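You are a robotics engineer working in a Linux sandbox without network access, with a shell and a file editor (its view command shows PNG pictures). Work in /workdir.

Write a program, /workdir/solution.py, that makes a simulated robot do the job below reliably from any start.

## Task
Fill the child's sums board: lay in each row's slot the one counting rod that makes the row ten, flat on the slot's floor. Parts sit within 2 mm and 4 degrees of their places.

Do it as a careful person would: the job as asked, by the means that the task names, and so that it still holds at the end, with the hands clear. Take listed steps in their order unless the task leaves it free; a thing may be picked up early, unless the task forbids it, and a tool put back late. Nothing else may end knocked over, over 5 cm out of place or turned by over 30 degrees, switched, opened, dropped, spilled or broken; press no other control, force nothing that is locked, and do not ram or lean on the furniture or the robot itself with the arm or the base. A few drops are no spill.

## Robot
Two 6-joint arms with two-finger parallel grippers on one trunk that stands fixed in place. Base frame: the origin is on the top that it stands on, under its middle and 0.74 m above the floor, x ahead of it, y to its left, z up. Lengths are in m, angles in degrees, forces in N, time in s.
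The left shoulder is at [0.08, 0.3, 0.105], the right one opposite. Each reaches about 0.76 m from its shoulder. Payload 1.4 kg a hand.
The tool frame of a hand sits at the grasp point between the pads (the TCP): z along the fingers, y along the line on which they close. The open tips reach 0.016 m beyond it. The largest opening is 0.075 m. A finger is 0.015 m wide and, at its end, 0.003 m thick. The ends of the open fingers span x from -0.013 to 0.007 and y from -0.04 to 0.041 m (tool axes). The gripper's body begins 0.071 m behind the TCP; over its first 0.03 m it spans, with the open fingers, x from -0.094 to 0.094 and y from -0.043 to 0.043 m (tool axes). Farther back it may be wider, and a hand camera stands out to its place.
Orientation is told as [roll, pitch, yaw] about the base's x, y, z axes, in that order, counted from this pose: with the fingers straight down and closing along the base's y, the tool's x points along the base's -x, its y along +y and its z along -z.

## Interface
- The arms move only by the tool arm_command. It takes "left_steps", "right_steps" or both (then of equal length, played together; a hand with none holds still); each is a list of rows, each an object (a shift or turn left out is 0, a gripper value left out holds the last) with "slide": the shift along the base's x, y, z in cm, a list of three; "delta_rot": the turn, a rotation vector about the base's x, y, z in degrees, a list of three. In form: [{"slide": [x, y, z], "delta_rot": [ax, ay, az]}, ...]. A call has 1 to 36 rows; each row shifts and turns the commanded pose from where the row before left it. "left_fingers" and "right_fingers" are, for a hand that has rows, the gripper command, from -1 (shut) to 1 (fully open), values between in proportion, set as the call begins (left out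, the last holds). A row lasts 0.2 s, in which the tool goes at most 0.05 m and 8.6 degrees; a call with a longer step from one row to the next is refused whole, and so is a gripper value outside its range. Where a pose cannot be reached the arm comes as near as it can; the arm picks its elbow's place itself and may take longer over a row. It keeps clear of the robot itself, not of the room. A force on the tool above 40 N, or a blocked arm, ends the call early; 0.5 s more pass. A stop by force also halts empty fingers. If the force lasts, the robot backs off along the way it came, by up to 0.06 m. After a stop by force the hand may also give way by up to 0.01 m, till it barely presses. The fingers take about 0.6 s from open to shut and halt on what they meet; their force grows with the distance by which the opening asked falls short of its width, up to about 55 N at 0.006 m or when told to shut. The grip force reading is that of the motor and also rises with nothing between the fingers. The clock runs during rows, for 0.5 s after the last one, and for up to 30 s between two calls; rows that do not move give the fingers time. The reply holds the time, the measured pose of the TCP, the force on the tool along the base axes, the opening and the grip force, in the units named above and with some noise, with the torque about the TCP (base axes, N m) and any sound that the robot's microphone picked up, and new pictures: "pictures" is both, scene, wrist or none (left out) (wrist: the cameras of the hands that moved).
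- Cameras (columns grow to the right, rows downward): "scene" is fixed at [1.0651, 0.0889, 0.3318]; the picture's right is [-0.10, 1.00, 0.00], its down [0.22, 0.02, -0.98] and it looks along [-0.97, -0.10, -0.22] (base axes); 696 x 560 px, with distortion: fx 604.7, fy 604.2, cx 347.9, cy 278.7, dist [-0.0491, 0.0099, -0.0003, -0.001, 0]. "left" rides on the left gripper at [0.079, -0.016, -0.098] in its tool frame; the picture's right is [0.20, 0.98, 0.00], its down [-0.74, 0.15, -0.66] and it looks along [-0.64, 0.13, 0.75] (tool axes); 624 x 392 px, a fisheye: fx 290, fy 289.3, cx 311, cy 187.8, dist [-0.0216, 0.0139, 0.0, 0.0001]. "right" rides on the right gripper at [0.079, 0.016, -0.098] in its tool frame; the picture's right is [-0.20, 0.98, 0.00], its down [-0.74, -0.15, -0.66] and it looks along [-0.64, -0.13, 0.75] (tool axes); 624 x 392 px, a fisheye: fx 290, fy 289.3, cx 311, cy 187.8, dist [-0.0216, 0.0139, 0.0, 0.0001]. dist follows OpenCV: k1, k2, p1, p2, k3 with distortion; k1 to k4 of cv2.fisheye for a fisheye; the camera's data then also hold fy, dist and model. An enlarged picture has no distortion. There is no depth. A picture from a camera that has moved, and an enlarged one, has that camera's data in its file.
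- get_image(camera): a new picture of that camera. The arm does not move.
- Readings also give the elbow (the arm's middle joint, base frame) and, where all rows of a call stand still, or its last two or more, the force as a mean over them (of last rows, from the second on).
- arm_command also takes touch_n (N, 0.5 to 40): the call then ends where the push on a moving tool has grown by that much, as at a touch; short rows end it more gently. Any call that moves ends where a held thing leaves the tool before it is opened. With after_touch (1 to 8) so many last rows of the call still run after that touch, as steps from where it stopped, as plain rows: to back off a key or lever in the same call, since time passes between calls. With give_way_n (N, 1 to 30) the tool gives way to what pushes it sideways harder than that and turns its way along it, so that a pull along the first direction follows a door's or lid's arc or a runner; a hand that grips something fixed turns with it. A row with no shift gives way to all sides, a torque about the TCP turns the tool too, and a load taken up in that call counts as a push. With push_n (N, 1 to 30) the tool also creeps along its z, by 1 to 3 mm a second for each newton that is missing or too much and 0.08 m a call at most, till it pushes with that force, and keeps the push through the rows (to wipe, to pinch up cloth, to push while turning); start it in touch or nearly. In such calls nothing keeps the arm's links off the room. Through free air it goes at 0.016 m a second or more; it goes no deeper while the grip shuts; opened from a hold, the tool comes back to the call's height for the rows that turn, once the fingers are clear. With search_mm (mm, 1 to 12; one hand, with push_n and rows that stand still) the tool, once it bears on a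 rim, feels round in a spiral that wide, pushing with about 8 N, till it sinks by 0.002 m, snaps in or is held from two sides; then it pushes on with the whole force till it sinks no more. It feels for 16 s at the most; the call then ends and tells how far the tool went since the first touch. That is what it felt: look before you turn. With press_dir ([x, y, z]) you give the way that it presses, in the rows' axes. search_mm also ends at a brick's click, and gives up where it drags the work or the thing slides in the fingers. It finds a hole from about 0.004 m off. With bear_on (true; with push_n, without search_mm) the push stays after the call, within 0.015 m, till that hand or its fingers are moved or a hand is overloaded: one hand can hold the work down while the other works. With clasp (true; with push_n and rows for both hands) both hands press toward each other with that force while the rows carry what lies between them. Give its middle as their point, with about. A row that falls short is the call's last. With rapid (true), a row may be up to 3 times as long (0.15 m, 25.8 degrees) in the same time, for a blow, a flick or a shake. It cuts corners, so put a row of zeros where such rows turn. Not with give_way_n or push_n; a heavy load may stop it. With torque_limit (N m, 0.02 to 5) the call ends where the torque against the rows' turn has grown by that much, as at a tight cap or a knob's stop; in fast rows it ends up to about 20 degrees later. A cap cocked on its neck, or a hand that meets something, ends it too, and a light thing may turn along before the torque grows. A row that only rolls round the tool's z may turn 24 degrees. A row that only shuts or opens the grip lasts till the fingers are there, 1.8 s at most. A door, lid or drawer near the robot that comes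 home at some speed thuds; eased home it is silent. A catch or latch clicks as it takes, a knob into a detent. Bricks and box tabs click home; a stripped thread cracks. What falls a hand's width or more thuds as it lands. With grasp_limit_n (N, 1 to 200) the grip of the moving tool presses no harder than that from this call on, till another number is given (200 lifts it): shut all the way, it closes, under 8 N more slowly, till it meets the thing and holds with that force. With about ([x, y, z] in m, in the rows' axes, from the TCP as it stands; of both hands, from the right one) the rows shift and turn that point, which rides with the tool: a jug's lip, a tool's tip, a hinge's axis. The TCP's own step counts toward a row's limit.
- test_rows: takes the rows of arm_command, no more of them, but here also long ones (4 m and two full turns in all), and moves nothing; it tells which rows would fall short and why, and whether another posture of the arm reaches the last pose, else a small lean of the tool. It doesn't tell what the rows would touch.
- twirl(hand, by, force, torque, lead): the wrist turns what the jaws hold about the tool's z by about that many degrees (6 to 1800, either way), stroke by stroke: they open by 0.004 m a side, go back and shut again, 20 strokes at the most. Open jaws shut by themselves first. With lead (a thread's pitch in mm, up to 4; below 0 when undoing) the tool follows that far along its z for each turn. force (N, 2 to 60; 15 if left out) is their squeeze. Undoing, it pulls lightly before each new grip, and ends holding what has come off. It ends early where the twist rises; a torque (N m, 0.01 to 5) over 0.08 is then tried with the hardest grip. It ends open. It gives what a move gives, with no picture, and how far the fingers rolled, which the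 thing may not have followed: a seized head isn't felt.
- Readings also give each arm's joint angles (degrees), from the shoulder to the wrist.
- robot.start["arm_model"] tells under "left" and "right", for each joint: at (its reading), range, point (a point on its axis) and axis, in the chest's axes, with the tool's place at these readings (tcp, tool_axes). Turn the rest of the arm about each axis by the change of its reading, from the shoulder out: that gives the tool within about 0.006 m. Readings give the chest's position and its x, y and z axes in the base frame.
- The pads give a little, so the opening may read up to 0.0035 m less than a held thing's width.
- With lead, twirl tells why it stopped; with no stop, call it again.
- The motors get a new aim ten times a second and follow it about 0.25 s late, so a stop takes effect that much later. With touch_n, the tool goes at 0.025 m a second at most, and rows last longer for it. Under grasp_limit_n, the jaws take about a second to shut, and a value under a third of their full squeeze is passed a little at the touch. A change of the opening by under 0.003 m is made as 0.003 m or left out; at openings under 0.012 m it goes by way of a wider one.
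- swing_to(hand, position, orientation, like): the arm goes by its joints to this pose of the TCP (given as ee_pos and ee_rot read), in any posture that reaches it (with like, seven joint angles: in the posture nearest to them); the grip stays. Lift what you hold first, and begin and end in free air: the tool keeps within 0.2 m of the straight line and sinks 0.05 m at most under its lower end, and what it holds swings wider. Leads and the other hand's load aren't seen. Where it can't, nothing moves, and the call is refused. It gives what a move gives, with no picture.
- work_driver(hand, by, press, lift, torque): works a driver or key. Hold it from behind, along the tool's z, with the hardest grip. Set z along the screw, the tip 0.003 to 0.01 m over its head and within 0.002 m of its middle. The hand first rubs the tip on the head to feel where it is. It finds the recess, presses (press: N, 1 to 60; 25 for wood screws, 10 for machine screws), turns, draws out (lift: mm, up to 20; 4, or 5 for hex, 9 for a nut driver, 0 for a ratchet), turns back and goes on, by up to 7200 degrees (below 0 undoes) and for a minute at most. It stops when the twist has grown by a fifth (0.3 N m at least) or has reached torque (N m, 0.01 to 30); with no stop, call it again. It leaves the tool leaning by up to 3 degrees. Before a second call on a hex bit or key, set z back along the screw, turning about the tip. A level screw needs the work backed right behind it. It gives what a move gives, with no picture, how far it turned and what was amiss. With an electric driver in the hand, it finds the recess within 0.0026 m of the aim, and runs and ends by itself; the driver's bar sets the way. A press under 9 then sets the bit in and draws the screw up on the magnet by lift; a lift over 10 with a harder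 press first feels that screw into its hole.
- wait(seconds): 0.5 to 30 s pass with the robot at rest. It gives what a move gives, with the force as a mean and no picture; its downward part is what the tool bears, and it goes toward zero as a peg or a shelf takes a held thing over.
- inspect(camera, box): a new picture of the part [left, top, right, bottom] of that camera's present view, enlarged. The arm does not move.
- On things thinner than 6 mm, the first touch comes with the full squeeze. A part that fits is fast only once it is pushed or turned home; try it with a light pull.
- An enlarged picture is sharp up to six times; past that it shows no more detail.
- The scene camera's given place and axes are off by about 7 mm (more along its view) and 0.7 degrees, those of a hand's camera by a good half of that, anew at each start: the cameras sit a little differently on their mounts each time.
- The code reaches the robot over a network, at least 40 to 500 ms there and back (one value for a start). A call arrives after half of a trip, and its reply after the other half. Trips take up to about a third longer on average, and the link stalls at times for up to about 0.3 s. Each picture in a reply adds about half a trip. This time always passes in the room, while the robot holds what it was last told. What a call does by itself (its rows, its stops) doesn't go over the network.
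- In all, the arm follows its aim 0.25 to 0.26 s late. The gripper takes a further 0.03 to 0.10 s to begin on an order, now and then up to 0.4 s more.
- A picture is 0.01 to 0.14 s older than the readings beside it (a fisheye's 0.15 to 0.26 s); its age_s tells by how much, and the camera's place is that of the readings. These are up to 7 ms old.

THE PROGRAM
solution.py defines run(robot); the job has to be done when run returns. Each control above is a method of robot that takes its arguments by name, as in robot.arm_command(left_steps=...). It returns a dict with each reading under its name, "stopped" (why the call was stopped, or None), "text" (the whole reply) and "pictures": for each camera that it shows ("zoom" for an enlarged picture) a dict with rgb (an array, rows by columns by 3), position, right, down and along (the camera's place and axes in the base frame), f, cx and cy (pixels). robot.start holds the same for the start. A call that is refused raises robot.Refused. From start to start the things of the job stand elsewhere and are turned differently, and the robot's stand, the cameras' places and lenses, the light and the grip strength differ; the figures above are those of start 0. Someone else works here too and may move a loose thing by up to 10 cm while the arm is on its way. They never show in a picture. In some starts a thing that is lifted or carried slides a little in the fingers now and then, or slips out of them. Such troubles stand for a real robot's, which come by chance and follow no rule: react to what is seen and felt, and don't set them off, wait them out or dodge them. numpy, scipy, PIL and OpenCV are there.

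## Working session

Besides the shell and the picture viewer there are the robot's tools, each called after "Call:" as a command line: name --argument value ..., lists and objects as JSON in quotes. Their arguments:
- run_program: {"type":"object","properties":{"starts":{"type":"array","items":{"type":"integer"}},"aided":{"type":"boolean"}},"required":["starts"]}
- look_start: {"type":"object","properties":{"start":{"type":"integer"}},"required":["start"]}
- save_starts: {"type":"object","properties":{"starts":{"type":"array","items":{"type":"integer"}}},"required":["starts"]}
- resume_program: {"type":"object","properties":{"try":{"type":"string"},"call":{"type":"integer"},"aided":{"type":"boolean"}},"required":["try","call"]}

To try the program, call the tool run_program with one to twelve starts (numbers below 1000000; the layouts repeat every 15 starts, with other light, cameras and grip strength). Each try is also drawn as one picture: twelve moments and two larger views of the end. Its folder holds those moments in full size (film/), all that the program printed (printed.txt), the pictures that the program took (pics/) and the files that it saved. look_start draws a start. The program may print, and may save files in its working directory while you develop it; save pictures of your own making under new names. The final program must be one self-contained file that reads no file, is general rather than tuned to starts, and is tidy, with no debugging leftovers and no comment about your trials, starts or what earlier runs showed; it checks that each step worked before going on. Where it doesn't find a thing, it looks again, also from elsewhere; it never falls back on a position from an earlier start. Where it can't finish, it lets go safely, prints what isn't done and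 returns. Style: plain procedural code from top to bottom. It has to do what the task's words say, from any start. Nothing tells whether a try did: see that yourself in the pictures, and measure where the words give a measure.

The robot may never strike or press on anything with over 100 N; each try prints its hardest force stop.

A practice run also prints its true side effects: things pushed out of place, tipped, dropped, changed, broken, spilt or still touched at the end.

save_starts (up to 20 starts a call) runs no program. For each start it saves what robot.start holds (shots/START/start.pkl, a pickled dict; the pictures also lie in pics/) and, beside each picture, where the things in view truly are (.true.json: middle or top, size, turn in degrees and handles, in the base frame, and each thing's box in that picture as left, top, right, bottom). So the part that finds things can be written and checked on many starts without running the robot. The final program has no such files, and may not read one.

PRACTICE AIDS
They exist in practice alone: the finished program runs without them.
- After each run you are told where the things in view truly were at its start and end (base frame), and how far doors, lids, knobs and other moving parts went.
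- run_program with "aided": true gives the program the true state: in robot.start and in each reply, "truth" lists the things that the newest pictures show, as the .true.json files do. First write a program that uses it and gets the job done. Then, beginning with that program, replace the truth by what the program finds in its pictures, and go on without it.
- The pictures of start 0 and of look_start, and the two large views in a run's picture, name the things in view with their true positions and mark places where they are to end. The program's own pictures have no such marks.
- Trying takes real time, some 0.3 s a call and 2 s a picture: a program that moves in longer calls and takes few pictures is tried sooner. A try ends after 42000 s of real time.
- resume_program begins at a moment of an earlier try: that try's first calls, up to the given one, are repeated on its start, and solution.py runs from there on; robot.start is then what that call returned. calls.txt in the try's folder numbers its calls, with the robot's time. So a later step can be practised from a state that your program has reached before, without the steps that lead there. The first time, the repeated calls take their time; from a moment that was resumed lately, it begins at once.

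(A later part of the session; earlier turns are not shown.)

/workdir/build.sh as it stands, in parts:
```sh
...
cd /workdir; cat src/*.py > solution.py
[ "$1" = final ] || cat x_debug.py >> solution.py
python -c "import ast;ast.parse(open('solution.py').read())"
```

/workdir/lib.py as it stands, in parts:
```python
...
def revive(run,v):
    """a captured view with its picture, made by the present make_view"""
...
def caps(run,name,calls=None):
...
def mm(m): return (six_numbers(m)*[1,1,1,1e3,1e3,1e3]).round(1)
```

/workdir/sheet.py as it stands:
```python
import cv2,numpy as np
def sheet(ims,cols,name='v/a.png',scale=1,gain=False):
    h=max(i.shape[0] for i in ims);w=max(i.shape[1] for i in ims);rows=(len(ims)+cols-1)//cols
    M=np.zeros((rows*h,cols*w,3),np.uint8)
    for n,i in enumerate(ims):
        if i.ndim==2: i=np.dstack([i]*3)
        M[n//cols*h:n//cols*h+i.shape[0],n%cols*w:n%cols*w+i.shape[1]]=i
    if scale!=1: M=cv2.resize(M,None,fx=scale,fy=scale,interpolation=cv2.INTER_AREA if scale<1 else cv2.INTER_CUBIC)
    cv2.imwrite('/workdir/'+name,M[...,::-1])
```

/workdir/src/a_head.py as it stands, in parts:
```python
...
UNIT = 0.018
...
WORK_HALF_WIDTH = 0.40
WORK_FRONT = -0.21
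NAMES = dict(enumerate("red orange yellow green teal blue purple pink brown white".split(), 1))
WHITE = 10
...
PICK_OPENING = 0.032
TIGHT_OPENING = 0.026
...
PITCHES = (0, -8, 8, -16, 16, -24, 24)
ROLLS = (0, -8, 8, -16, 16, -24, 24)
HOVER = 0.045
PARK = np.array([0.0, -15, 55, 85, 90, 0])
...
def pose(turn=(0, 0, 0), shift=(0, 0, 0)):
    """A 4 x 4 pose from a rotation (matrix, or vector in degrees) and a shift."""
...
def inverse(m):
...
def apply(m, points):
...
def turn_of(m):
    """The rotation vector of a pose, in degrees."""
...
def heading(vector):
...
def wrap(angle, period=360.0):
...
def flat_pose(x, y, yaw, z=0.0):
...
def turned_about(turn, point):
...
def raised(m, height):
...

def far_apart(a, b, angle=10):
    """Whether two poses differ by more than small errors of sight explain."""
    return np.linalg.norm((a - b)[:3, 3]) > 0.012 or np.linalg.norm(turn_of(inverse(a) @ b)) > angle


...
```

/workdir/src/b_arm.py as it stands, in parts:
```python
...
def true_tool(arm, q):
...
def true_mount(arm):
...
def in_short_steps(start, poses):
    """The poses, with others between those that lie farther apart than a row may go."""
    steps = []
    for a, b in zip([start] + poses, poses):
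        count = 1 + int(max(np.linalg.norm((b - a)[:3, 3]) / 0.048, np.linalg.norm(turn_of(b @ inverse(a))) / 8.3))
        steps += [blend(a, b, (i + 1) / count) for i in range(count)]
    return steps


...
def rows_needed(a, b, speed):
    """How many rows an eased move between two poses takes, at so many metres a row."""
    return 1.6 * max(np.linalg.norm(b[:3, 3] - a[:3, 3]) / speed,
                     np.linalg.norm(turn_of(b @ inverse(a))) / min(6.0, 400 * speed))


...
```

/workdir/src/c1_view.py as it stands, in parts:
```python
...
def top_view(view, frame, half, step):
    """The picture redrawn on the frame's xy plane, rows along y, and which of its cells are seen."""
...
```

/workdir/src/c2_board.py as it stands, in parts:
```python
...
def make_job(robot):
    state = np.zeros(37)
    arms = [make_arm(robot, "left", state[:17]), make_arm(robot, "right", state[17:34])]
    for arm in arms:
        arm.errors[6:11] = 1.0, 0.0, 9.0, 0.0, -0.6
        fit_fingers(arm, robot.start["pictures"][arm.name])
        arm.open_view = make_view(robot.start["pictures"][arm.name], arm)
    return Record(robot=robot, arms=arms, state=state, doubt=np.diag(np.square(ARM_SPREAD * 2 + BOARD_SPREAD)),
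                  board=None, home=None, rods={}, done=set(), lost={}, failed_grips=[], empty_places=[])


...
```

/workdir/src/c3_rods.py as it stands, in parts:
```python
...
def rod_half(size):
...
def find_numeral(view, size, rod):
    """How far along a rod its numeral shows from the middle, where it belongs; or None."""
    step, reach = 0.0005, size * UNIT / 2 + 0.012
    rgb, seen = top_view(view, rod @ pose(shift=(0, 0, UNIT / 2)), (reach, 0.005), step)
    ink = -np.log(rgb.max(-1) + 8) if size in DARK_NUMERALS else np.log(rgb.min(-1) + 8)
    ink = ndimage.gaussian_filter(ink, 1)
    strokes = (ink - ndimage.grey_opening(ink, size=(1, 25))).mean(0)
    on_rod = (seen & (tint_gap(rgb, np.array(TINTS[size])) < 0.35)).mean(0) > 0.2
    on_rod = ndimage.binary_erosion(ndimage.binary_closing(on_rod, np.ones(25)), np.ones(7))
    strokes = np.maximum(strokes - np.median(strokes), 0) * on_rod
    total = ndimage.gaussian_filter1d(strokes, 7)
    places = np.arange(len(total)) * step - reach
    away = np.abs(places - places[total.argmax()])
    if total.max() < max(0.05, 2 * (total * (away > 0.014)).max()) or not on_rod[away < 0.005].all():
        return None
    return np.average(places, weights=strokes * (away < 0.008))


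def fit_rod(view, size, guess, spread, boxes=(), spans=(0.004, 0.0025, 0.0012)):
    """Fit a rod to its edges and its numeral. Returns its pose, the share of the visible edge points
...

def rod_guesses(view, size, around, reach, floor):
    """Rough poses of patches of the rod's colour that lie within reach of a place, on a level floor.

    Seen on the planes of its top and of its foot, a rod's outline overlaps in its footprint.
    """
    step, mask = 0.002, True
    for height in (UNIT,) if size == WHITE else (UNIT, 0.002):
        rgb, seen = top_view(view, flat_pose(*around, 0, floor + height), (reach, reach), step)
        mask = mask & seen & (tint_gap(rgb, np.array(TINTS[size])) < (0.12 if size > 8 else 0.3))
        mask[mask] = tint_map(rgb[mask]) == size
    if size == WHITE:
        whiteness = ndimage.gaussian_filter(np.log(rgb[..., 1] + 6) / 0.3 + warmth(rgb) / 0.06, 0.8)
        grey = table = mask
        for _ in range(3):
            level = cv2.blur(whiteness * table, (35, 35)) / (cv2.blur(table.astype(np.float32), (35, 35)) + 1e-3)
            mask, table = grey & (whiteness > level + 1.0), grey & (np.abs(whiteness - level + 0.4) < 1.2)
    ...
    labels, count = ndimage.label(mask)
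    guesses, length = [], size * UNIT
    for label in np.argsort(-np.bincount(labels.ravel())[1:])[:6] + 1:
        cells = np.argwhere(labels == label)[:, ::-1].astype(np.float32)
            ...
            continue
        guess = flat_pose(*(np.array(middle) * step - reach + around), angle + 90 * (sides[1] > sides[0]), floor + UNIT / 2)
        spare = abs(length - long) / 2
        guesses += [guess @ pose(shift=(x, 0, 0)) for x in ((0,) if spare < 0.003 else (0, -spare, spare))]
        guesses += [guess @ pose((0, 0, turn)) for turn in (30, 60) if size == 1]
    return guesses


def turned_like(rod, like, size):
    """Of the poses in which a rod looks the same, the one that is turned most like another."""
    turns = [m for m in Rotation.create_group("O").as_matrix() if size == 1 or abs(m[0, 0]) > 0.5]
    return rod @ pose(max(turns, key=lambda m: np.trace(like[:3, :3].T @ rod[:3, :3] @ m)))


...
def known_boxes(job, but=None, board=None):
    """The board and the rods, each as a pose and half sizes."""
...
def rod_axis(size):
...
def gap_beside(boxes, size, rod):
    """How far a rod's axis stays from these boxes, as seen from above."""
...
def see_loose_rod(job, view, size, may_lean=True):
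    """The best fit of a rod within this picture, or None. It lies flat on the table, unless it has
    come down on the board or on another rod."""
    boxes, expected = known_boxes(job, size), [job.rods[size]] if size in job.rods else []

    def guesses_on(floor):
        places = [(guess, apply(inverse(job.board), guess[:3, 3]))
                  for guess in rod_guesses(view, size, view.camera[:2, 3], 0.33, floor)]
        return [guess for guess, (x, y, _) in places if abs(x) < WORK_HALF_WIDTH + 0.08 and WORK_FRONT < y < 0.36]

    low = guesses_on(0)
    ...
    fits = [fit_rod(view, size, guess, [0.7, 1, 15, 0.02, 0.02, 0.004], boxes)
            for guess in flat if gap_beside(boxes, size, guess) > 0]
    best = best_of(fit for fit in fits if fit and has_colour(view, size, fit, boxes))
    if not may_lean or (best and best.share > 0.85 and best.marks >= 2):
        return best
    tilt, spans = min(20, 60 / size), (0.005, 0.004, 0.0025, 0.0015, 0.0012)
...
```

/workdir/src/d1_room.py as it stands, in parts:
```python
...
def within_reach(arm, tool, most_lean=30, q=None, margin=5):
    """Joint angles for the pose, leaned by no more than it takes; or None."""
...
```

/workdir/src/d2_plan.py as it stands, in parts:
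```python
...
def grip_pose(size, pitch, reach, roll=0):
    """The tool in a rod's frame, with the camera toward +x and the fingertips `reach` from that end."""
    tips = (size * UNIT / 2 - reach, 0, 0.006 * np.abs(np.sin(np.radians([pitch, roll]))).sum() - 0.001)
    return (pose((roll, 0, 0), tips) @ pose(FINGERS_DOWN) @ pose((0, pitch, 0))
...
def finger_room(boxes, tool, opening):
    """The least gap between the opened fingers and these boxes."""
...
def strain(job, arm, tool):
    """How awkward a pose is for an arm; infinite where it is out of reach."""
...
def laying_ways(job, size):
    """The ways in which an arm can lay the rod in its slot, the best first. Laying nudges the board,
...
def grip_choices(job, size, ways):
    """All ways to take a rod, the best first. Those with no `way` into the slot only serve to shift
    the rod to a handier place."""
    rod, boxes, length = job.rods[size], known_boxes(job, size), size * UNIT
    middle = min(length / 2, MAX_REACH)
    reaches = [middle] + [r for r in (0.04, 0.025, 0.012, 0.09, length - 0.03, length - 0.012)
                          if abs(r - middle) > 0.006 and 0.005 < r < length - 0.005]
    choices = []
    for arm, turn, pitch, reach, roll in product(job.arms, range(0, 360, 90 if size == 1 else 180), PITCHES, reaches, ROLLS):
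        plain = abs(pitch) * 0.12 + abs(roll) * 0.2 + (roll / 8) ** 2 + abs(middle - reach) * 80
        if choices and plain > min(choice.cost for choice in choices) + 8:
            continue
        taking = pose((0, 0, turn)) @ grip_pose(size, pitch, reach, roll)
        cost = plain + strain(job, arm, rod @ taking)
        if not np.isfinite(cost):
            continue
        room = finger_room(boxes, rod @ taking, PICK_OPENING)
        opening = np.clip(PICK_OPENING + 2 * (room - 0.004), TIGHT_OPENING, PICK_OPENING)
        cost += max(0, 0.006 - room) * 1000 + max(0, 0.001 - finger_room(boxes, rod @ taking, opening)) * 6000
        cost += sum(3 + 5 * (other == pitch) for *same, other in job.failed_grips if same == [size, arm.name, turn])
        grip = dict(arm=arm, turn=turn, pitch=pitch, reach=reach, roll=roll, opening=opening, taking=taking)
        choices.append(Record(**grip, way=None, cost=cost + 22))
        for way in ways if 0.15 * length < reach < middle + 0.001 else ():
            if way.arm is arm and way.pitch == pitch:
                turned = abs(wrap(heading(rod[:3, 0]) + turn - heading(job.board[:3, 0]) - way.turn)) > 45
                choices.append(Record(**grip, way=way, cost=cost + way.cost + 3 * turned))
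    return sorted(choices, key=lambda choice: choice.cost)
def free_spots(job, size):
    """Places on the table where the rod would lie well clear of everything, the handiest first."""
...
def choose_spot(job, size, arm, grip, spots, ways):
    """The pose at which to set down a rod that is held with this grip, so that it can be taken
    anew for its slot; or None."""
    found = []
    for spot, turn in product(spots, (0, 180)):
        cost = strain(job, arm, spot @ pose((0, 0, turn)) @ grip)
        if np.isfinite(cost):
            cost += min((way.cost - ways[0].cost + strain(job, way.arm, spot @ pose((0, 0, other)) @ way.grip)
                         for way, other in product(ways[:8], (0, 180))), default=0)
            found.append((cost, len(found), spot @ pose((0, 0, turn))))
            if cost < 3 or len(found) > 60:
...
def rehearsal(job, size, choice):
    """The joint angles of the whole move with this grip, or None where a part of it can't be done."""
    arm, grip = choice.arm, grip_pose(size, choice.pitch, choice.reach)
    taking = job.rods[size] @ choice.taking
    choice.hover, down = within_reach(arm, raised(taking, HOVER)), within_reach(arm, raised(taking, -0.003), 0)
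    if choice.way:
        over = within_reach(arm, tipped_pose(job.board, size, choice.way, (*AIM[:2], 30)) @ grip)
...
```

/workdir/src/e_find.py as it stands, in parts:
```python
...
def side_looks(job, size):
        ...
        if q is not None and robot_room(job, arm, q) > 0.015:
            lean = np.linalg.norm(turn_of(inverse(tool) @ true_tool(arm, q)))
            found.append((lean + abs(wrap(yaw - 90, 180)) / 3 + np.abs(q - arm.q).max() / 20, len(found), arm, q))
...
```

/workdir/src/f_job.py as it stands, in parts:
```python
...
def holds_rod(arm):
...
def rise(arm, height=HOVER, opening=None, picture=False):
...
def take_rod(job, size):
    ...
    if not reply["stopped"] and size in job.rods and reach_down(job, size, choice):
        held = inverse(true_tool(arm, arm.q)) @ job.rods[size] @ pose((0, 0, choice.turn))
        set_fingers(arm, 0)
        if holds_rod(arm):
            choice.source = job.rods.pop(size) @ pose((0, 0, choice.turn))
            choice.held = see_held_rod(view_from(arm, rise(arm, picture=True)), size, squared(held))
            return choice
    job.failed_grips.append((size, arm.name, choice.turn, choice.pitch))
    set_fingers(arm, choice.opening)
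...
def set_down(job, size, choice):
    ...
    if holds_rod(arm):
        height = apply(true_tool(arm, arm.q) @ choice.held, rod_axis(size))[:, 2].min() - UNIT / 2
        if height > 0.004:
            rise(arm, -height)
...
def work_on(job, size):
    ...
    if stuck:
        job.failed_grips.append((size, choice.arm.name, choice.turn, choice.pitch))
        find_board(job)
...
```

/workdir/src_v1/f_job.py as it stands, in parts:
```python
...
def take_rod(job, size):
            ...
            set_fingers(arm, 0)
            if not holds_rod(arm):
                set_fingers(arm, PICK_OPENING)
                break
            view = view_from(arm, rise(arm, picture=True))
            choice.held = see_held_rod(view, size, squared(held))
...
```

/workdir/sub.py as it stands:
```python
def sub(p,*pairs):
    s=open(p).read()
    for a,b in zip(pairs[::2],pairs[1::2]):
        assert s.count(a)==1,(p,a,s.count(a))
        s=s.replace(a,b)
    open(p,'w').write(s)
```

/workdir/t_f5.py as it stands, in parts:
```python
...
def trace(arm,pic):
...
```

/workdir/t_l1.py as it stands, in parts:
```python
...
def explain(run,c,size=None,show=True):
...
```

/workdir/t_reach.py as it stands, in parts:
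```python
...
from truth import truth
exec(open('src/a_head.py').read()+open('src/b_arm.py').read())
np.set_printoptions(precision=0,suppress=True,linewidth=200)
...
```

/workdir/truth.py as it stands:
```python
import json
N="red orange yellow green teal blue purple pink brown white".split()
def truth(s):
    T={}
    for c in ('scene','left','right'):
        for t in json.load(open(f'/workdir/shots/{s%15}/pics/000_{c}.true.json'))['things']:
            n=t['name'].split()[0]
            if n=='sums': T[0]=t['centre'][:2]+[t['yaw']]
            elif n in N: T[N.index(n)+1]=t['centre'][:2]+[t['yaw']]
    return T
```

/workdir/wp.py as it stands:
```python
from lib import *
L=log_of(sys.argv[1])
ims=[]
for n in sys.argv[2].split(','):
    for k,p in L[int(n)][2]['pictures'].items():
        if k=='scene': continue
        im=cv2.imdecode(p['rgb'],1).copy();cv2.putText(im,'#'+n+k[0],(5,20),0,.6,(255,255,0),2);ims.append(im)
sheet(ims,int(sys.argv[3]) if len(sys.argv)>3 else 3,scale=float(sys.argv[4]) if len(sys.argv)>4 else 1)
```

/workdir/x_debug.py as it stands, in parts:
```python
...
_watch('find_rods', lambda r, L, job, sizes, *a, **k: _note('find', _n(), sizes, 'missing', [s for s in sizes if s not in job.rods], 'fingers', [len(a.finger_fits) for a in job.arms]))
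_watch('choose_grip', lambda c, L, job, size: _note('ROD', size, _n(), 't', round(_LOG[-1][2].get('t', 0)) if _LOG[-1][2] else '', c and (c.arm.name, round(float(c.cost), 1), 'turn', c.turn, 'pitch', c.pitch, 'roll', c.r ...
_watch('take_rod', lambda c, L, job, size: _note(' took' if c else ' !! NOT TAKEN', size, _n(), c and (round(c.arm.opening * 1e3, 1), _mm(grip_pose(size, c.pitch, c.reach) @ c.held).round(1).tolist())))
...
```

```bash
cd /workdir && python - <<'E'
from sub import sub
sub('src/c3_rods.py',
'''    step, reach = 0.0005, size * UNIT / 2 + 0.012
    rgb, seen = top_view(view, rod @ pose(shift=(0, 0, UNIT / 2)), (reach, 0.005), step)
''','''    step, reach = 0.0005, size * UNIT / 2 + 0.012
    eye = apply(inverse(rod), view.camera[:3, 3])
    if eye[2] < 0.25 * np.linalg.norm(eye):
        return None
    rgb, seen = top_view(view, rod @ pose(shift=(0, 0, UNIT / 2)), (reach, 0.005), step)
''',
'''def rod_guesses(view, size, around, reach, floor):
    """Rough poses of patches of the rod's colour that lie within reach of a place, on a level floor.

    Seen on the planes of its top and of its foot, a rod's outline overlaps in its footprint.
    """
    step, mask = 0.002, True
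    for height in (UNIT,) if size == WHITE else (UNIT, 0.002):
''','''def rod_guesses(view, size, floor, standing):
    """Rough poses of the rod, lying or standing on a level floor, from the patches of its colour.

    Seen on the planes of its top and of its foot, a rod's outline overlaps in its footprint.
    """
    step, reach, around, mask = 0.002, 0.33, view.camera[:2, 3], True
    length, tall = (UNIT, size * UNIT) if standing else (size * UNIT, UNIT)
    for height in (tall,) if size == WHITE else (tall, 0.002):
''',
'''    guesses, length = [], size * UNIT
''','''    guesses = []
''',
'''floor + UNIT / 2)
        spare''','''floor + tall / 2)
        spare''',
'''for turn in (30, 60) if size == 1]
    return guesses
''','''for turn in (30, 60) if length == UNIT]
    return [guess @ pose((0, -90 * standing, 0)) for guess in guesses]
''',
'''    """The best fit of a rod within this picture, or None. It lies flat on the table, unless it has
    come down on the board or on another rod."""
    boxes, expected = known_boxes(job, size), [job.rods[size]] if size in job.rods else []

    def guesses_on(floor):
        places = [(guess, apply(inverse(job.board), guess[:3, 3]))
                  for guess in rod_guesses(view, size, view.camera[:2, 3], 0.33, floor)]
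        return [guess for guess, (x, y, _) in places if abs(x) < WORK_HALF_WIDTH + 0.08 and WORK_FRONT < y < 0.36]
''','''    """The best fit of a rod within this picture, or None. It lies flat on the table, unless it has
    fallen: then it may also stand on its end, or rest on the board or on another rod."""
    boxes, expected = known_boxes(job, size), [job.rods[size]] if size in job.rods else []

    def guesses_on(floor, standing=False):
        places = [(guess, apply(inverse(job.board), guess[:3, 3])) for guess in rod_guesses(view, size, floor, standing)]
        return [guess for guess, (x, y, _) in places if abs(x) < WORK_HALF_WIDTH + 0.08 and WORK_FRONT < y < 0.36
                and (floor == 0 or gap_beside(boxes, size, guess) < UNIT)]
''',
'''            for guess in flat if gap_beside(boxes, size, guess) > 0]
''','''            for guess in flat if gap_beside(boxes, size, guess) > 0]
    for floor in (0, 0.013, 0.026) if may_lean and 1 < size < 5 else ():
        fits += [fit_rod(view, size, guess, [15, 1, 1, 0.004, 0.02, 0.02], boxes) for guess in guesses_on(floor, True)]
''')
E
cat > t_s1.py <<'E'
from lib import *
import lib
run='014_start11'
t=flat_pose(.326,.202,64,.018)@pose((0,-90,0))
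for c,a,r,by in caps(run,'see_loose_rod',range(140,270)):
    job,v,k=a[:3]
    if k!=2: continue
    v=revive(run,v);t0=time.time();n=see_loose_rod(job,v,k,*a[3:])
    f=lambda x:x and (mm(inverse(t)@turned_like(x.pose,t,k)).round().astype(int).tolist(),round(float(x.share),2),int(x.marks),round(x.score))
    print(c,by,a[3:],round(np.linalg.norm((t-v.camera)[:3,3]),2),f(r),'->',f(n),round(time.time()-t0,1))
E
OMP_NUM_THREADS=1 python t_s1.py
```

```text
144 follow_rod () 0.21 None -> ([-8, 0, 0, -1, -6, 9], 0.67, 2, 56) 0.3
145 find_rods (True,) 0.3 None -> None 0.2
146 find_rods (True,) 0.32 None -> ([-5, 0, 0, 0, -8, 9], 0.8, 2, 110) 0.2
147 find_rods (True,) 0.28 ([-7, -90, 7, -9, -11, 11], 0.58, 1, 10) -> ([-7, -90, 7, -9, -11, 11], 0.58, 1, 10) 0.2
148 find_rods (True,) 0.3 ([-4, 90, -4, -9, -6, 16], 0.91, 1, 45) -> ([-6, 0, 0, 0, -6, 10], 1.0, 1, 63) 0.3
152 follow_rod () 0.17 None -> ([-1, 0, 0, -2, -7, 9], 0.9, 2, 176) 0.2
155 find_rods (True,) 0.33 None -> ([-2, 0, 0, -1, -7, 9], 0.96, 2, 267) 0.2
156 find_rods (True,) 0.29 None -> None 0.1
157 find_rods (True,) 0.31 None -> ([0, 0, 0, 0, -5, 9], 1.0, 2, 269) 0.2
158 find_rods (True,) 0.27 None -> None 0.1
159 find_rods (True,) 0.3 ([-6, 90, -6, -9, -6, 16], 0.93, 1, 47) -> ([-6, 0, 0, 0, -6, 10], 1.0, 1, 57) 0.2
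161 find_rods (True,) 0.43 None -> ([0, 0, 0, -1, -9, 7], 1.0, 2, 269) 0.2
163 find_rods (True,) 0.28 ([-3, -90, 3, -9, -11, 11], 0.65, 1, 12) -> ([-3, -90, 3, -9, -11, 11], 0.65, 1, 12) 0.2
164 find_rods (True,) 0.36 ([20, 20, -88, -9, -17, 8], 0.63, 2, 43) -> ([-2, 0, 0, -1, -9, 8], 0.99, 2, 290) 0.2
165 find_rods (True,) 0.28 None -> None 0.1
166 find_rods (True,) 0.32 None -> ([-6, 0, 0, -1, -6, 8], 1.0, 2, 269) 0.2
169 find_rods (True,) 0.53 None -> None 0.1
171 find_rods (True,) 0.31 ([-1, 1, 90, -9, -10, 7], 0.72, 2, 74) -> ([-4, 0, 0, 0, -7, 8], 1.0, 2, 269) 0.2
173 find_rods (True,) 0.31 None -> None 0.2
180 follow_rod () 0.17 None -> ([-2, 0, 0, -1, -8, 6], 0.96, 2, 257) 0.2
183 find_rods (True,) 0.32 ([7, -7, 90, -9, -11, 4], 0.57, 2, 29) -> ([-5, 0, 0, 0, -6, 8], 0.8, 2, 110) 0.3
184 find_rods (True,) 0.28 None -> ([-9, 0, 0, 0, -7, 8], 0.99, 1, 109) 0.3
185 find_rods (True,) 0.32 None -> ([-2, 0, 0, -1, -6, 9], 1.0, 2, 269) 0.2
186 find_rods (True,) 0.39 ([-13, -89, 13, -10, -13, 0], 0.8, 2, 112) -> ([-14, 0, 0, 0, -7, 8], 0.85, 2, 140) 0.2
187 find_rods (True,) 0.3 ([-6, 90, -6, -9, -6, 16], 0.95, 1, 46) -> ([1, 0, 0, 0, -7, 9], 1.0, 1, 52) 0.3
188 find_rods (True,) 0.27 None -> None 0.1
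190 find_rods (True,) 0.43 None -> ([0, 0, 0, -1, -8, 6], 1.0, 2, 269) 0.2
192 find_rods (True,) 0.32 ([-1, 1, 90, -9, -13, 8], 0.75, 2, 85) -> ([-5, 0, 0, 0, -9, 8], 1.0, 2, 269) 0.2
193 find_rods (True,) 0.27 None -> None 0.1
195 find_rods (True,) 0.53 None -> None 0.1
196 find_rods (True,) 0.44 ([-6, 90, -6, -9, -8, -1], 0.68, 1, 25) -> ([-6, 90, -6, -9, -8, -1], 0.68, 1, 25) 0.2
199 follow_rod () 0.15 ([-8, 90, -8, -6, -11, -9], 0.68, 2, 58) -> ([-9, 0, 0, -1, -9, 2], 0.93, 2, 200) 0.2
200 follow_rod () 0.14 ([-9, -90, 9, -10, -12, -5], 0.74, 2, 83) -> ([-9, -90, 9, -10, -12, -5], 0.74, 2, 83) 0.2
201 follow_rod () 0.12 ([-12, 89, -12, -5, -15, -13], 0.69, 2, 60) -> ([-12, 89, -12, -5, -15, -13], 0.69, 2, 60) 0.2
205 others_moved (False,) 0.48 None -> None 0.0
220 follow_rod () 0.17 None -> ([-2, 0, 0, 1, -7, 8], 1.0, 2, 269) 0.2
223 find_rods (True,) 0.32 None -> ([-1, 0, 0, -1, -6, 8], 1.0, 2, 269) 0.2
224 find_rods (True,) 0.32 ([4, -4, 90, -9, -13, 8], 0.71, 2, 67) -> ([0, 0, 0, 0, -9, 9], 1.0, 2, 269) 0.2
225 find_rods (True,) 0.27 None -> None 0.1
226 find_rods (True,) 0.39 ([-14, 89, -14, -9, -12, 1], 0.77, 2, 96) -> ([-6, 0, 0, 0, -5, 8], 0.83, 2, 129) 0.2
227 find_rods (True,) 0.3 None -> None 0.2
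229 find_rods (True,) 0.44 None -> None 0.2
231 find_rods (True,) 0.28 None -> None 0.1
232 find_rods (True,) 0.36 ([20, 20, -88, -9, -15, 7], 0.67, 2, 54) -> ([-3, 0, 0, -1, -8, 8], 0.99, 2, 301) 0.2
233 find_rods (True,) 0.31 None -> ([-1, 0, 0, -1, -7, 9], 1.0, 2, 210) 0.2
234 find_rods (True,) 0.31 ([-4, 4, 90, -9, -11, 9], 0.72, 2, 71) -> ([-5, 0, 0, 0, -7, 9], 1.0, 2, 269) 0.2
236 find_rods (True,) 0.31 None -> None 0.1
237 find_rods (True,) 0.32 None -> None 0.2
238 find_rods (True,) 0.28 None -> ([-10, 0, 0, -1, -8, 7], 0.88, 2, 123) 0.2
245 follow_rod () 0.17 None -> ([-2, 0, 0, -1, -7, 9], 0.98, 2, 248) 0.2
248 find_rods (True,) 0.33 None -> None 0.2
249 find_rods (True,) 0.3 None -> None 0.2
250 find_rods (True,) 0.31 None -> ([0, 0, 0, 0, -6, 10], 0.99, 2, 260) 0.2
251 find_rods (True,) 0.28 None -> ([-6, 0, 0, -1, -7, 8], 0.81, 2, 102) 0.2
252 find_rods (True,) 0.3 ([-6, 90, -6, -9, -6, 16], 1.0, 1, 52) -> ([-6, 90, -6, -9, -6, 16], 1.0, 1, 52) 0.2
254 find_rods (True,) 0.44 None -> None 0.1
256 find_rods (True,) 0.27 None -> None 0.1
257 find_rods (True,) 0.43 ([-21, 88, -21, -9, -17, 1], 0.8, 2, 112) -> ([-1, 0, 0, -1, -8, 8], 0.99, 2, 290) 0.2
258 find_rods (True,) 0.32 ([-2, 2, 90, -9, -10, 9], 0.75, 2, 83) -> ([-4, 0, 0, 0, -6, 9], 1.0, 2, 269) 0.2
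259 find_rods (True,) 0.27 None -> None 0.1
260 find_rods (True,) 0.32 None -> ([-5, 0, 0, -1, -6, 8], 0.99, 2, 260) 0.2
262 find_rods (True,) 0.53 None -> None 0.2
263 find_rods (True,) 0.43 ([-2, 90, -2, -8, -8, -1], 0.92, 2, 193) -> ([-7, 0, 0, -1, -8, 8], 1.0, 2, 266) 0.2
```

```bash
cd /workdir && python wp.py 014_start11 200,201,145,147,252,196 3
```

```text
(no output)
```

View /workdir/v/a.png

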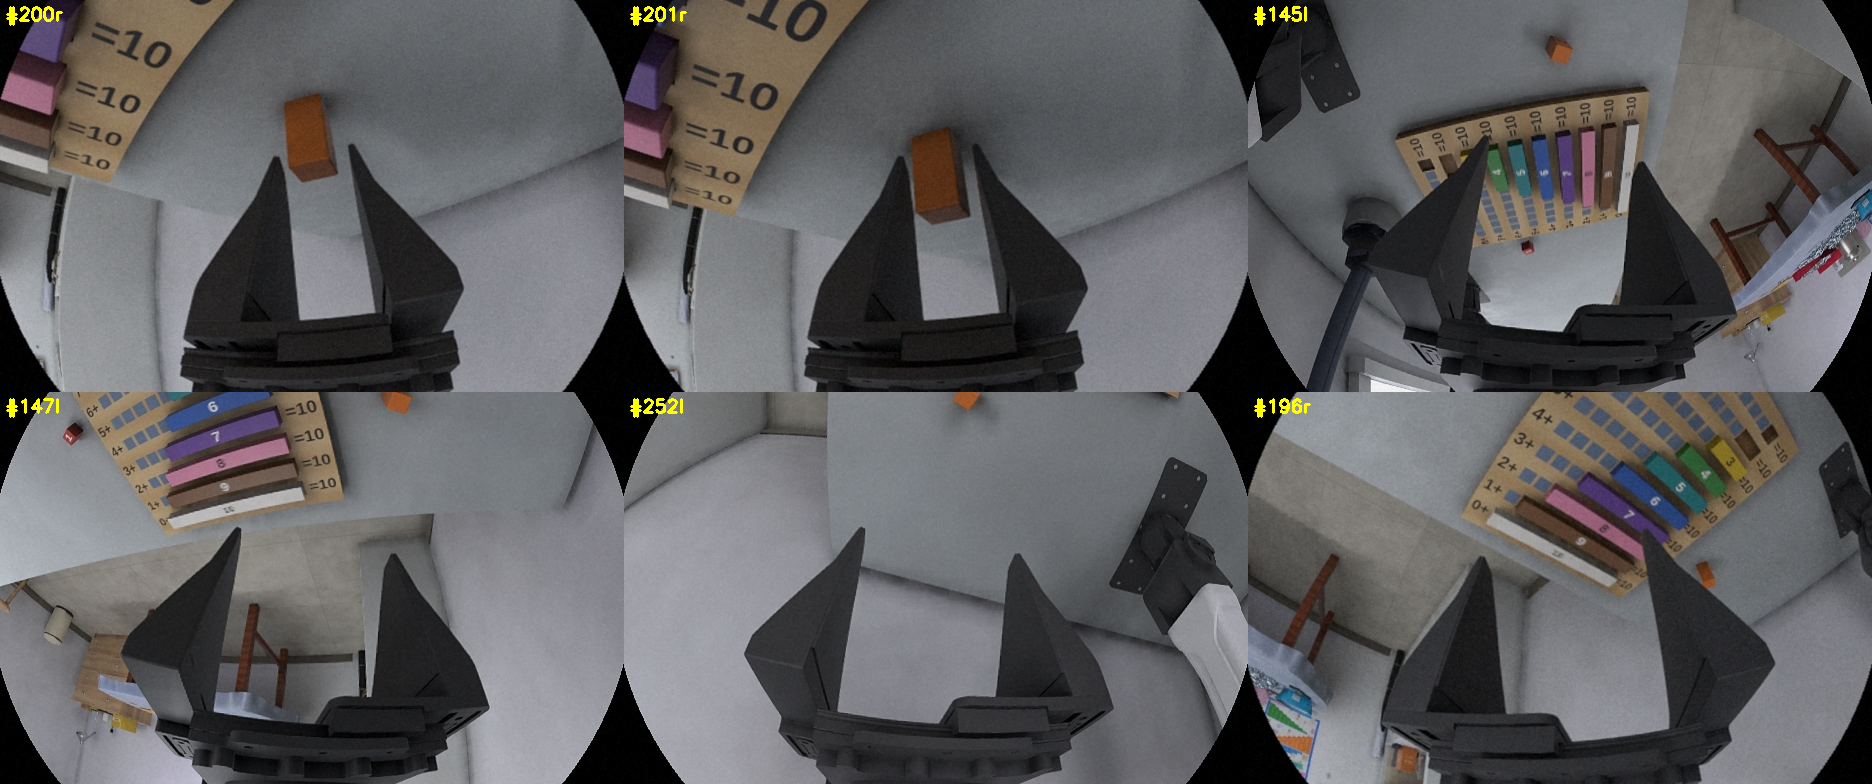

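```bash
cd /workdir && python - <<'E'
from sub import sub
sub('src/c3_rods.py',
'''    for floor in (0, 0.013, 0.026) if may_lean and 1 < size < 5 else ():
        fits += [fit_rod(view, size, guess, [15, 1, 1, 0.004, 0.02, 0.02], boxes) for guess in guesses_on(floor, True)]
''','''    if may_lean and 1 < size < 5:
        upright = expected + [guess for floor in (0, 0.013, 0.026) for guess in guesses_on(floor, True)]
        fits += [fit_rod(view, size, guess, [15, 1, 1, 0.004, 0.02, 0.02], boxes) for guess in upright if abs(guess[2, 0]) > 0.9]
''',
'''def turned_like(rod, like, size):
    """Of the poses in which a rod looks the same, the one that is turned most like another."""
    turns = [m for m in Rotation.create_group("O").as_matrix() if size == 1 or abs(m[0, 0]) > 0.5]
    return rod @ pose(max(turns, key=lambda m: np.trace(like[:3, :3].T @ rod[:3, :3] @ m)))
''','''def symmetries(size):
    """The turns that leave a rod's shape as it is."""
    return [pose(m.round()) for m in Rotation.create_group("O").as_matrix() if size == 1 or abs(m[0, 0]) > 0.5]


def turned_like(rod, like, size):
    """Of the poses in which a rod looks the same, the one that is turned most like another."""
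    return max((rod @ turn for turn in symmetries(size)), key=lambda m: np.trace(like[:3, :3].T @ m[:3, :3]))


def height_under(size, rod):
    """How high a rod's lowest corner is above the table."""
    return rod[2, 3] - np.abs(rod[2, :3]) @ rod_half(size)
''')
sub('src/a_head.py',
'''ROLLS = (0''','''STEEP_PITCHES = (-40, 40, -58, 58, -66, 66, -74, 74)
ROLLS = (0''',
'''def far_apart(a, b, angle=10):
    """Whether two poses differ by more than small errors of sight explain."""
    return np.linalg.norm((a - b)[:3, 3]) > 0.012 or np.linalg.norm(turn_of(inverse(a) @ b)) > angle
''','''def angle_between(a, b):
    return np.degrees(np.arccos(np.clip((np.trace(a[:3, :3].T @ b[:3, :3]) - 1) / 2, -1, 1)))


def far_apart(a, b, angle=10):
    """Whether two poses differ by more than small errors of sight explain."""
    return np.linalg.norm((a - b)[:3, 3]) > 0.012 or angle_between(a, b) > angle
''')
sub('src/c3_rods.py','''key=lambda m: np.trace(like[:3, :3].T @ m[:3, :3]))''','''key=lambda m: -angle_between(like, m))''')
sub('src/c3_rods.py','''return max((rod @ turn for turn in symmetries(size)), key=lambda m: -angle_between(like, m))''','''return min((rod @ turn for turn in symmetries(size)), key=lambda m: angle_between(like, m))''')
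sub('src/b_arm.py','''np.linalg.norm(turn_of(b @ inverse(a))) / 8.3))''','''angle_between(a, b) / 8.3))''',
'''    return 1.6 * max(np.linalg.norm(b[:3, 3] - a[:3, 3]) / speed,
                     np.linalg.norm(turn_of(b @ inverse(a))) / min(6.0, 400 * speed))''',
'''    return 1.6 * max(np.linalg.norm((b - a)[:3, 3]) / speed, angle_between(a, b) / min(6.0, 400 * speed))''')
sub('src/e_find.py','''np.linalg.norm(turn_of(inverse(tool) @ true_tool(arm, q)))''','''angle_between(tool, true_tool(arm, q))''')
sub('src/d2_plan.py',
'''0.006 * np.abs(np.sin(np.radians([pitch, roll]))).sum() - 0.001)''','''0.0032 * np.abs(np.sin(2 * np.radians([pitch, roll]))).sum() - 0.001)''',
'''    the rod to a handier place."""
    rod, boxes, length = job.rods[size], known_boxes(job, size), size * UNIT
''','''    the rod to a handier place, or to lay it flat."""
    boxes, length = known_boxes(job, size), size * UNIT
''',
'''    choices = []
    for arm, turn, pitch, reach, roll in product(job.arms, range(0, 360, 90 if size == 1 else 180), PITCHES, reaches, ROLLS):
        plain = abs(pitch) * 0.12 + abs(roll) * 0.2 + (roll / 8) ** 2 + abs(middle - reach) * 80
        if choices and plain > min(choice.cost for choice in choices) + 8:
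            continue
        taking = pose((0, 0, turn)) @ grip_pose(size, pitch, reach, roll)
        cost = plain + strain(job, arm, rod @ taking)
        if not np.isfinite(cost):
            continue
        room = finger_room(boxes, rod @ taking, PICK_OPENING)
        opening = np.clip(PICK_OPENING + 2 * (room - 0.004), TIGHT_OPENING, PICK_OPENING)
        cost += max(0, 0.006 - room) * 1000 + max(0, 0.001 - finger_room(boxes, rod @ taking, opening)) * 6000
        cost += sum(3 + 5 * (other == pitch) for *same, other in job.failed_grips if same == [size, arm.name, turn])
        grip = dict(arm=arm, turn=turn, pitch=pitch, reach=reach, roll=roll, opening=opening, taking=taking)
        choices.append(Record(**grip, way=None, cost=cost + 22))
        for way in ways if 0.15 * length < reach < middle + 0.001 else ():
            if way.arm is arm and way.pitch == pitch:
                turned = abs(wrap(heading(rod[:3, 0]) + turn - heading(job.board[:3, 0]) - way.turn)) > 45
''','''    grips = list(product(PITCHES, reaches, ROLLS))
    grips += [(pitch, 0.012 if pitch < 0 else length - 0.012, roll) for pitch in STEEP_PITCHES for roll in ROLLS if size > 1]
    choices = []
    for arm, turn, (pitch, reach, roll) in product(job.arms, symmetries(size), grips):
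        rod = job.rods[size] @ turn
        tool = rod @ grip_pose(size, pitch, reach, roll)
        lean = np.degrees(np.arccos(np.clip(-tool[2, 2], -1, 1)))
        plain = lean * 0.12 + abs(roll) * 0.08 + (roll / 8) ** 2 + abs(middle - reach) * 80
        if lean > MOST_LEAN or (choices and plain > min(choice.cost for choice in choices) + 8):
            continue
        cost = plain + strain(job, arm, tool)
        if not np.isfinite(cost):
            continue
        room = finger_room(boxes, tool, PICK_OPENING)
        opening = np.clip(PICK_OPENING + 2 * (room - 0.004), TIGHT_OPENING, PICK_OPENING)
        cost += max(0, 0.006 - room) * 1000 + max(0, 0.001 - finger_room(boxes, tool, opening)) * 6000
        angles = [angle_between(tool, failed.tool) for failed in job.failed_grips[size] if failed.arm is arm]
        cost += sum(3 * (angle < 45) + 5 * (angle < 5) for angle in angles)
        grip = dict(arm=arm, turn=turn, pitch=pitch, reach=reach, roll=roll, opening=opening, tool=tool,
                    taking=inverse(job.rods[size]) @ tool)
        choices.append(Record(**grip, way=None, cost=cost + 22 + 0.3 * max(0, abs(pitch) - 58)))
        for way in ways if 0.15 * length < reach < middle + 0.001 else ():
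            if way.arm is arm and way.pitch == pitch:
                turned = abs(wrap(heading(rod[:3, 0]) - heading(job.board[:3, 0]) - way.turn)) > 45
''',
'''    anew for its slot; or None."""
    found = []
    for spot, turn in product(spots, (0, 180)):
        cost = strain(job, arm, spot @ pose((0, 0, turn)) @ grip)
''','''    anew for its slot; or None. Held by its end, it is set on an edge, from which it falls flat."""
    pitch = np.degrees(np.arctan2(grip[0, 2], -grip[2, 2]))
    tilt = pitch - np.clip(pitch, -27, 27)
    tipping = turned_about((0, tilt, 0), rod_half(size) * (np.sign(tilt), 0, -1))
    found = []
    for spot, turn in product(spots, (0, 180)):
        place = spot @ pose((0, 0, turn)) @ tipping
        cost = strain(job, arm, place @ grip)
''',
'''found.append((cost, len(found), spot @ pose((0, 0, turn))))''','''found.append((cost, len(found), place))''',
'''    taking = job.rods[size] @ choice.taking
    choice.hover, down = within_reach(arm, raised(taking, HOVER)), within_reach(arm, raised(taking, -0.003), 0)
''','''    choice.hover, down = within_reach(arm, raised(choice.tool, HOVER)), within_reach(arm, raised(choice.tool, -0.003), 0)
''')
sub('src/a_head.py','''HOVER = 0.045''','''MOST_LEAN = 35
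HOVER = 0.045''')
sub('src/c2_board.py','''lost={}, failed_grips=[], empty_places=[])''','''lost={}, empty_places=[],
                  failed_grips={size: [] for size in NAMES})''')
sub('src/f_job.py',
'''job.rods[size] @ pose((0, 0, choice.turn))
        set''','''job.rods[size] @ choice.turn
        set''',
'''job.rods.pop(size) @ pose((0, 0, choice.turn))''','''job.rods.pop(size) @ choice.turn''',
'''job.failed_grips.append((size, arm.name, choice.turn, choice.pitch))''','''job.failed_grips[size].append(choice)''',
'''job.failed_grips.append((size, choice.arm.name, choice.turn, choice.pitch))''','''job.failed_grips[size].append(choice)''',
'''        height = apply(true_tool(arm, arm.q) @ choice.held, rod_axis(size))[:, 2].min() - UNIT / 2
''','''        height = height_under(size, true_tool(arm, arm.q) @ choice.held)
''',
'''        if holds_rod(arm):
            rise(arm, 0.03)
    return False''','''        if not holds_rod(arm):
            break
        rise(arm, 0.03)
    return False''')
sub('x_debug.py',"'turn', c.turn,","'turn', turn_of(c.turn).round().astype(int).tolist(),")
E
cat > t_s2.py <<'E'
from lib import *
import lib
run='014_start11'
for c,a,r,by in caps(run,'see_loose_rod',[152,135]):
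    job,v,k=a[:3]
    if k!=2: continue
    job.failed_grips={s:[] for s in NAMES}
    v=revive(run,v);n=see_loose_rod(job,v,k);job.rods[2]=n.pose
    t0=time.time();ways=laying_ways(job,2);C=grip_choices(job,2,ways);print(len(C),time.time()-t0);spots=free_spots(job,2)
    for ch in C[:6]:
        g=grip_pose(2,ch.pitch,ch.reach)
        ch.spot=choose_spot(job,2,ch.arm,g,spots,ways)
        print(ch.arm.name,round(ch.cost,1),ch.pitch,ch.reach,ch.roll,ch.tool[:3,2].round(2),bool(ch.way),ch.spot is not None and (mm(ch.spot),height_under(2,ch.spot),(ch.spot@g)[:3,2]),rehearsal(job,2,ch) is not None,time.time()-t0)
E
OMP_NUM_THREADS=1 python t_s2.py
```

```text
396 1.265843391418457
left -0.1 0 0.018 0 [ 0.  0. -1.] True (array([  0. ,   0. ,  87.1, 352.8, 238.3,   9. ]), np.float64(0.0), array([ 0.,  0., -1.])) True 1.7348723411560059
left 0.1 0 0.018 0 [ 0.  0. -1.] True (array([  0. ,   0. ,  87.1, 352.8, 238.3,   9. ]), np.float64(0.0), array([ 0.,  0., -1.])) True 1.8163478374481201
left 0.8 -8 0.018 0 [-0.07 -0.12 -0.99] True (array([  0. ,   0. ,  87.1, 352.8, 238.3,   9. ]), np.float64(0.0), array([-0.01, -0.14, -0.99])) True 1.8950238227844238
left 0.8 8 0.018 0 [ 0.07  0.12 -0.99] True (array([  0. ,   0. ,  87.1, 352.8, 238.3,   9. ]), np.float64(0.0), array([ 0.01,  0.14, -0.99])) True 1.9724650382995605
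left 0.8 0 0.005999999999999998 0 [ 0.  0. -1.] True (array([  0. ,   0. ,  87.1, 352.8, 238.3,   9. ]), np.float64(0.0), array([ 0.,  0., -1.])) True 2.0473427772521973
left 1.1 -8 0.018 0 [-0.07 -0.12 -0.99] True (array([  0. ,   0. ,  87.1, 352.8, 238.3,   9. ]), np.float64(0.0), array([-0.01, -0.14, -0.99])) True 2.1263506412506104
118 1.3359322547912598
left 26.3 -58 0.012 0 [-0.24 -0.47 -0.85] False (array([ 23.5, -24.7,  84.8, 352.6, 231. ,  17. ]), np.float64(0.0), array([-0.02, -0.45, -0.89])) True 1.8640556335449219
left 26.3 58 0.023999999999999997 0 [ 0.47 -0.24 -0.85] False (array([-23.5,  24.7,  84.8, 353.4, 245.4,  17. ]), np.float64(0.0), array([ 0.02,  0.45, -0.89])) True 1.951646089553833
left 26.3 58 0.023999999999999997 0 [ 0.24  0.47 -0.85] False (array([-23.5,  24.7,  84.8, 353.4, 245.4,  17. ]), np.float64(0.0), array([ 0.02,  0.45, -0.89])) True 2.0544748306274414
left 26.3 -58 0.012 0 [ 0.24  0.47 -0.85] False (array([ 23.5, -24.7,  84.8, 352.6, 231. ,  17. ]), np.float64(0.0), array([-0.02, -0.45, -0.89])) True 2.1367733478546143
right 26.3 58 0.023999999999999997 0 [ 0.24  0.47 -0.85] False (array([ -23.5,   24.7,   84.8,  357.3, -265.5,   17. ]), np.float64(0.0), array([ 0.02,  0.45, -0.89])) True 2.2548258304595947
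left 27.7 -66 0.012 0 [-0.18 -0.36 -0.91] False (array([ 29.5, -31.1,  83.4, 352.5, 228.5,  18.3]), np.float64(0.0), array([-0.02, -0.45, -0.89])) True 2.3799993991851807
```

```bash
cd /workdir && grep -n 'slid' runs/014*/notes.txt | cut -c1-120; cat t_held.py t_h5.py
```

```text
runs/014_start12/notes.txt:30:  !! slid #95 [0.0, 11.6, 0.0, 1.1, 0.0, 2.6]
runs/014_start12/notes.txt:32:  !! slid #96 [0.0, -11.8, 0.0, 1.7, 0.0, 0.7]
runs/014_start13/notes.txt:66:  !! slid #164 [0.0, 12.1, 0.0, 2.3, 0.0, 1.6]
runs/014_start13/notes.txt:71:  !! slid #170 [0.0, -6.0, 0.0, -1.0, 0.0, -2.5]
runs/014_start9/notes.txt:56:  !! slid #120 [0.0, 5.6, 0.0, -1.8, 0.0, 2.8]
runs/014_start9/notes.txt:58:  !! slid #121 [0.0, -5.3, 0.0, 1.4, 0.0, 2.1]
from lib import *
import os
from multiprocessing import Pool
def one(run):
  out=[];S=[]
  for c,a,r,by in caps(run,'see_held_rod'):
    v,k,h=a;v=revive(run,v)
    first=by=='take_rod'
    if first: cur=h0=h;out.append(f' | {k} #{c}:')
    new=see_held_rod(v,k,cur);d=mm(inverse(h0)@new)[[1,3,5]]
    out.append('.' if new is cur else '(%.1f %.1f %.1f)'%tuple(d));cur=new
    if first:
      for drop,pitch,x in ((.005,0,0),(.002,8,0),(0,0,.006)):
        sl=turned_about((0,pitch,0),(0,0,.011))@pose(shift=(x,0,drop))
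        n=see_held_rod(v,k,inverse(sl)@cur);m=inverse(cur)@n;cn=np.array([k*UNIT/2,0,-UNIT/2])
        S.append((k,drop,pitch,x,mm(m)[1],*((apply(m,cn)-cn)*1e3)[[0,2]]))
  return run+' '.join(out),S
if __name__=='__main__':
  cv2.setNumThreads(1)
  R=Pool(2).map(one,[r for r in sys.argv[1:] if os.path.exists(f'runs/{r}/log.pkl')],1)
  for t,_ in R: print(t)
  S=np.array(sum((s for _,s in R),[]))
  for key in np.unique(S[:,1:4],axis=0):
    for lo,hi in((1,2),(3,6),(7,10)):
      A=S[(S[:,1:4]==key).all(1)&(S[:,0]>=lo)&(S[:,0]<=hi),4:]
      print(key*[1e3,1,1e3],lo,hi,'pitch,x,z mean',A.mean(0).round(1),'sd',A.std(0).round(1),'max',np.abs(A).max(0).round(1))
from lib import *
ims=[]
for x in sys.argv[1:]:
  run,ks=x.split(':')
  for c,a,r,by in caps(run,'see_held_rod'):
    v,k,h=a
    if str(k) not in ks.split(','): continue
    v=revive(run,v);tool=v.camera@inverse(true_mount(v.arm))
    if by=='take_rod': cur=h0=h;n=0
    n+=1
    if n>3: continue
    o=find_numeral(v,k,tool@cur);cur=see_held_rod(v,k,cur);print(run,c,k,o and round(o*1e3,1),mm(inverse(h0)@cur))
    im=cv2.resize(u8(v),None,fx=2,fy=2,interpolation=cv2.INTER_CUBIC);outline(im,v,tool@h0,rod_half(k),(0,255,0),k=2);outline(im,v,tool@cur,rod_half(k),k=2);im=im[:700,480:780].copy();cv2.putText(im,'#%d'%c,(5,20),0,.6,(255,255,0),2);ims.append(im)
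sheet(ims,6,scale=.9)
```

```bash
cd /workdir && cat > t_h6.py <<'E'
from lib import *
from multiprocessing import Pool
def one(run):
  out=[]
  for c,a,r,by in caps(run,'see_held_rod'):
    v,k,h=a;v=revive(run,v)
    if v.arm.opening<.01: continue
    if by=='take_rod': h0=h;out.append(f' |{k}#{c}:')
    tool=v.camera@inverse(true_mount(v.arm))
    o=find_numeral(v,k,tool@h0,*[eval(x) for x in sys.argv[1:]])
    out.append('.' if o is None else '%.0f'%(o*1e3))
  return run+' '.join(out)
if __name__=='__main__':
  cv2.setNumThreads(1)
  for t in Pool(2).map(one,[f[5:-4] for f in sorted(glob.glob('caps/*.pkl'))],1): print(t)
E
OMP_NUM_THREADS=1 python t_h6.py
```

```text
012_start2 |10#18: . . . .  |9#33: -3 -3 -3  |8#47: -0 . . 1  |7#62: -1 -1 -1 -1 -1 -1 -1 -1 -1 -1 -1 -1 -1  |6#88: 0 -0 -0  |5#103: -1 -1 -1 -1  |4#117: -3 -3 -3  |3#130: -3 -2 -2  |2#143: -2 -1 -1 -1  |1#158: -0 -0 -0 0 -0
013_start5 |10#55: 57 59 59 . . . . .  |9#83: -3 -4 -4  |8#96: -0 . .  |7#109: -1 -1 -1 .  |6#123: -2 -2 -2  |5#136: . -3 -3  |4#151: -1 -1 -1 -1  |3#166: -3 -3 -3 -3 -3  |2#181: -1 -1 -1  |1#196: -2 -2 -2
013_start6 |10#23: . . . . . . .  |9#42: -1 -1 -1 -1 -1  |8#57: 0 -0 . .  |7#72: -2 -2 -2  |6#86: -1 -2 -2 -2  |5#101: 0 0 0  |4#114: -1 -1 -1 -1 -1  |3#130: -1 -0 -1  |2#143: -3 -3 -3  |1#157: -1 -0 -0
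013_start7 |10#19: 1 . . . . .  |9#37: -3 -3 -3 -3 -3 -3 -3  |8#54: 1 . . .  |7#69: -0 -0 -0  |6#83: -1 -1 -1  |5#96: -1 -1 -1  |4#110: -2 -1 -1 -1 -1  |3#126: -2 -2 -2  |2#139: -2 -3 -3  |1#153: 1 2 2
014_start0 |10#20: . 1 .  |9#35: -1 -1 -1 -1  |8#49: . . . . .  |7#65: -0 -0 -1  |6#79: -1 -1 -1  |5#93: -2 -3 -3  |4#106: -1 -1 -1  |3#120: -1 . .  |2#134: -2 -2 -2  |1#148: -1 -1 -1
014_start1 |10#18: . . .  |9#43: -2 -2 -2 -2 -2 -2  |9#63: -1 -1 -1  |8#89: 1 1 1  |7#104: -1 -1 -1  |6#118: -0 0 0  |5#131: -1 -0 -0  |4#145: -0 -0 -0  |3#158: -1 -1 -1  |2#172: -1 -2 .  |1#185: -0 0 0
014_start10 |10#19: . 1 . . . .  |9#39: -1 -1 -1 -1  |8#53: . . .  |7#67: -2 -2 -2 -2 -2  |6#83: -0 -0 -0 -0 -0 -0 -0  |5#101: 0 0 0  |4#114: -1 -1 -1 -1 -1  |3#137: -2 . .  |2#152: -1 -1 -1  |1#166: -2 -2 -1 -1
014_start11 |10#22: . 1 . .  |9#38: -3 -2 -2 -2 -2 -2 -2  |8#55: -0 -1 .  |7#69: -1 -1 -1  |6#83: -1 -1 -1  |5#97: -1 -1 -1  |4#111: -2 -2 -2  |3#126: -2 -1 -1  |2#139: -3  |1#209: -0 -0 -0
014_start12 |10#22: . . .  |9#39: -1 -0 -0 -0  |8#53: . . .  |7#67: -1 -1 -1  |6#81: -1 -1 -1  |5#95: 42 -0 0 -0  |4#110: -0 -0 -0 -0 -0  |3#127: . -4 -4  |2#140: -3 -3 -3  |1#154: -1 -1 -0
014_start13 |10#19: . . . . .  |9#35: -3 -3 -3 -3 -3 -3 -3  |9#56: -1 -1 -1 -1  |8#79: -0 -0 -0  |7#93: -1 -1 -1  |6#107: -0 -0 -0 -0  |5#122: -1 -1 -1  |4#136: -0 -0 -0  |3#149: -2 . .  |2#162: -0 . -11 . . .  |1#182: -0 0 0
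014_start3 |10#20: . . .  |9#34: -1 -1 -0 -1 -1 -1  |8#53: 2 . . .  |7#68: -0 -0 -0  |6#82: 0 0 0  |5#98: 0 0 0  |4#112: -1 -1 -1  |3#125: -2 -2 . .  |2#139: . . .  |1#152: -1 -0 0
014_start9 |10#23: . . . . .  |9#39: -2 -2 -2  |8#54: -0 -0 -0  |7#68: -1 -1 -1  |6#82: -1 -1 -1  |5#120: 38 -6 -6  |4#133: -0 -0 -0  |3#147: . . .  |2#160: -1 . -3  |1#173: -1 -1 -1 -1
```

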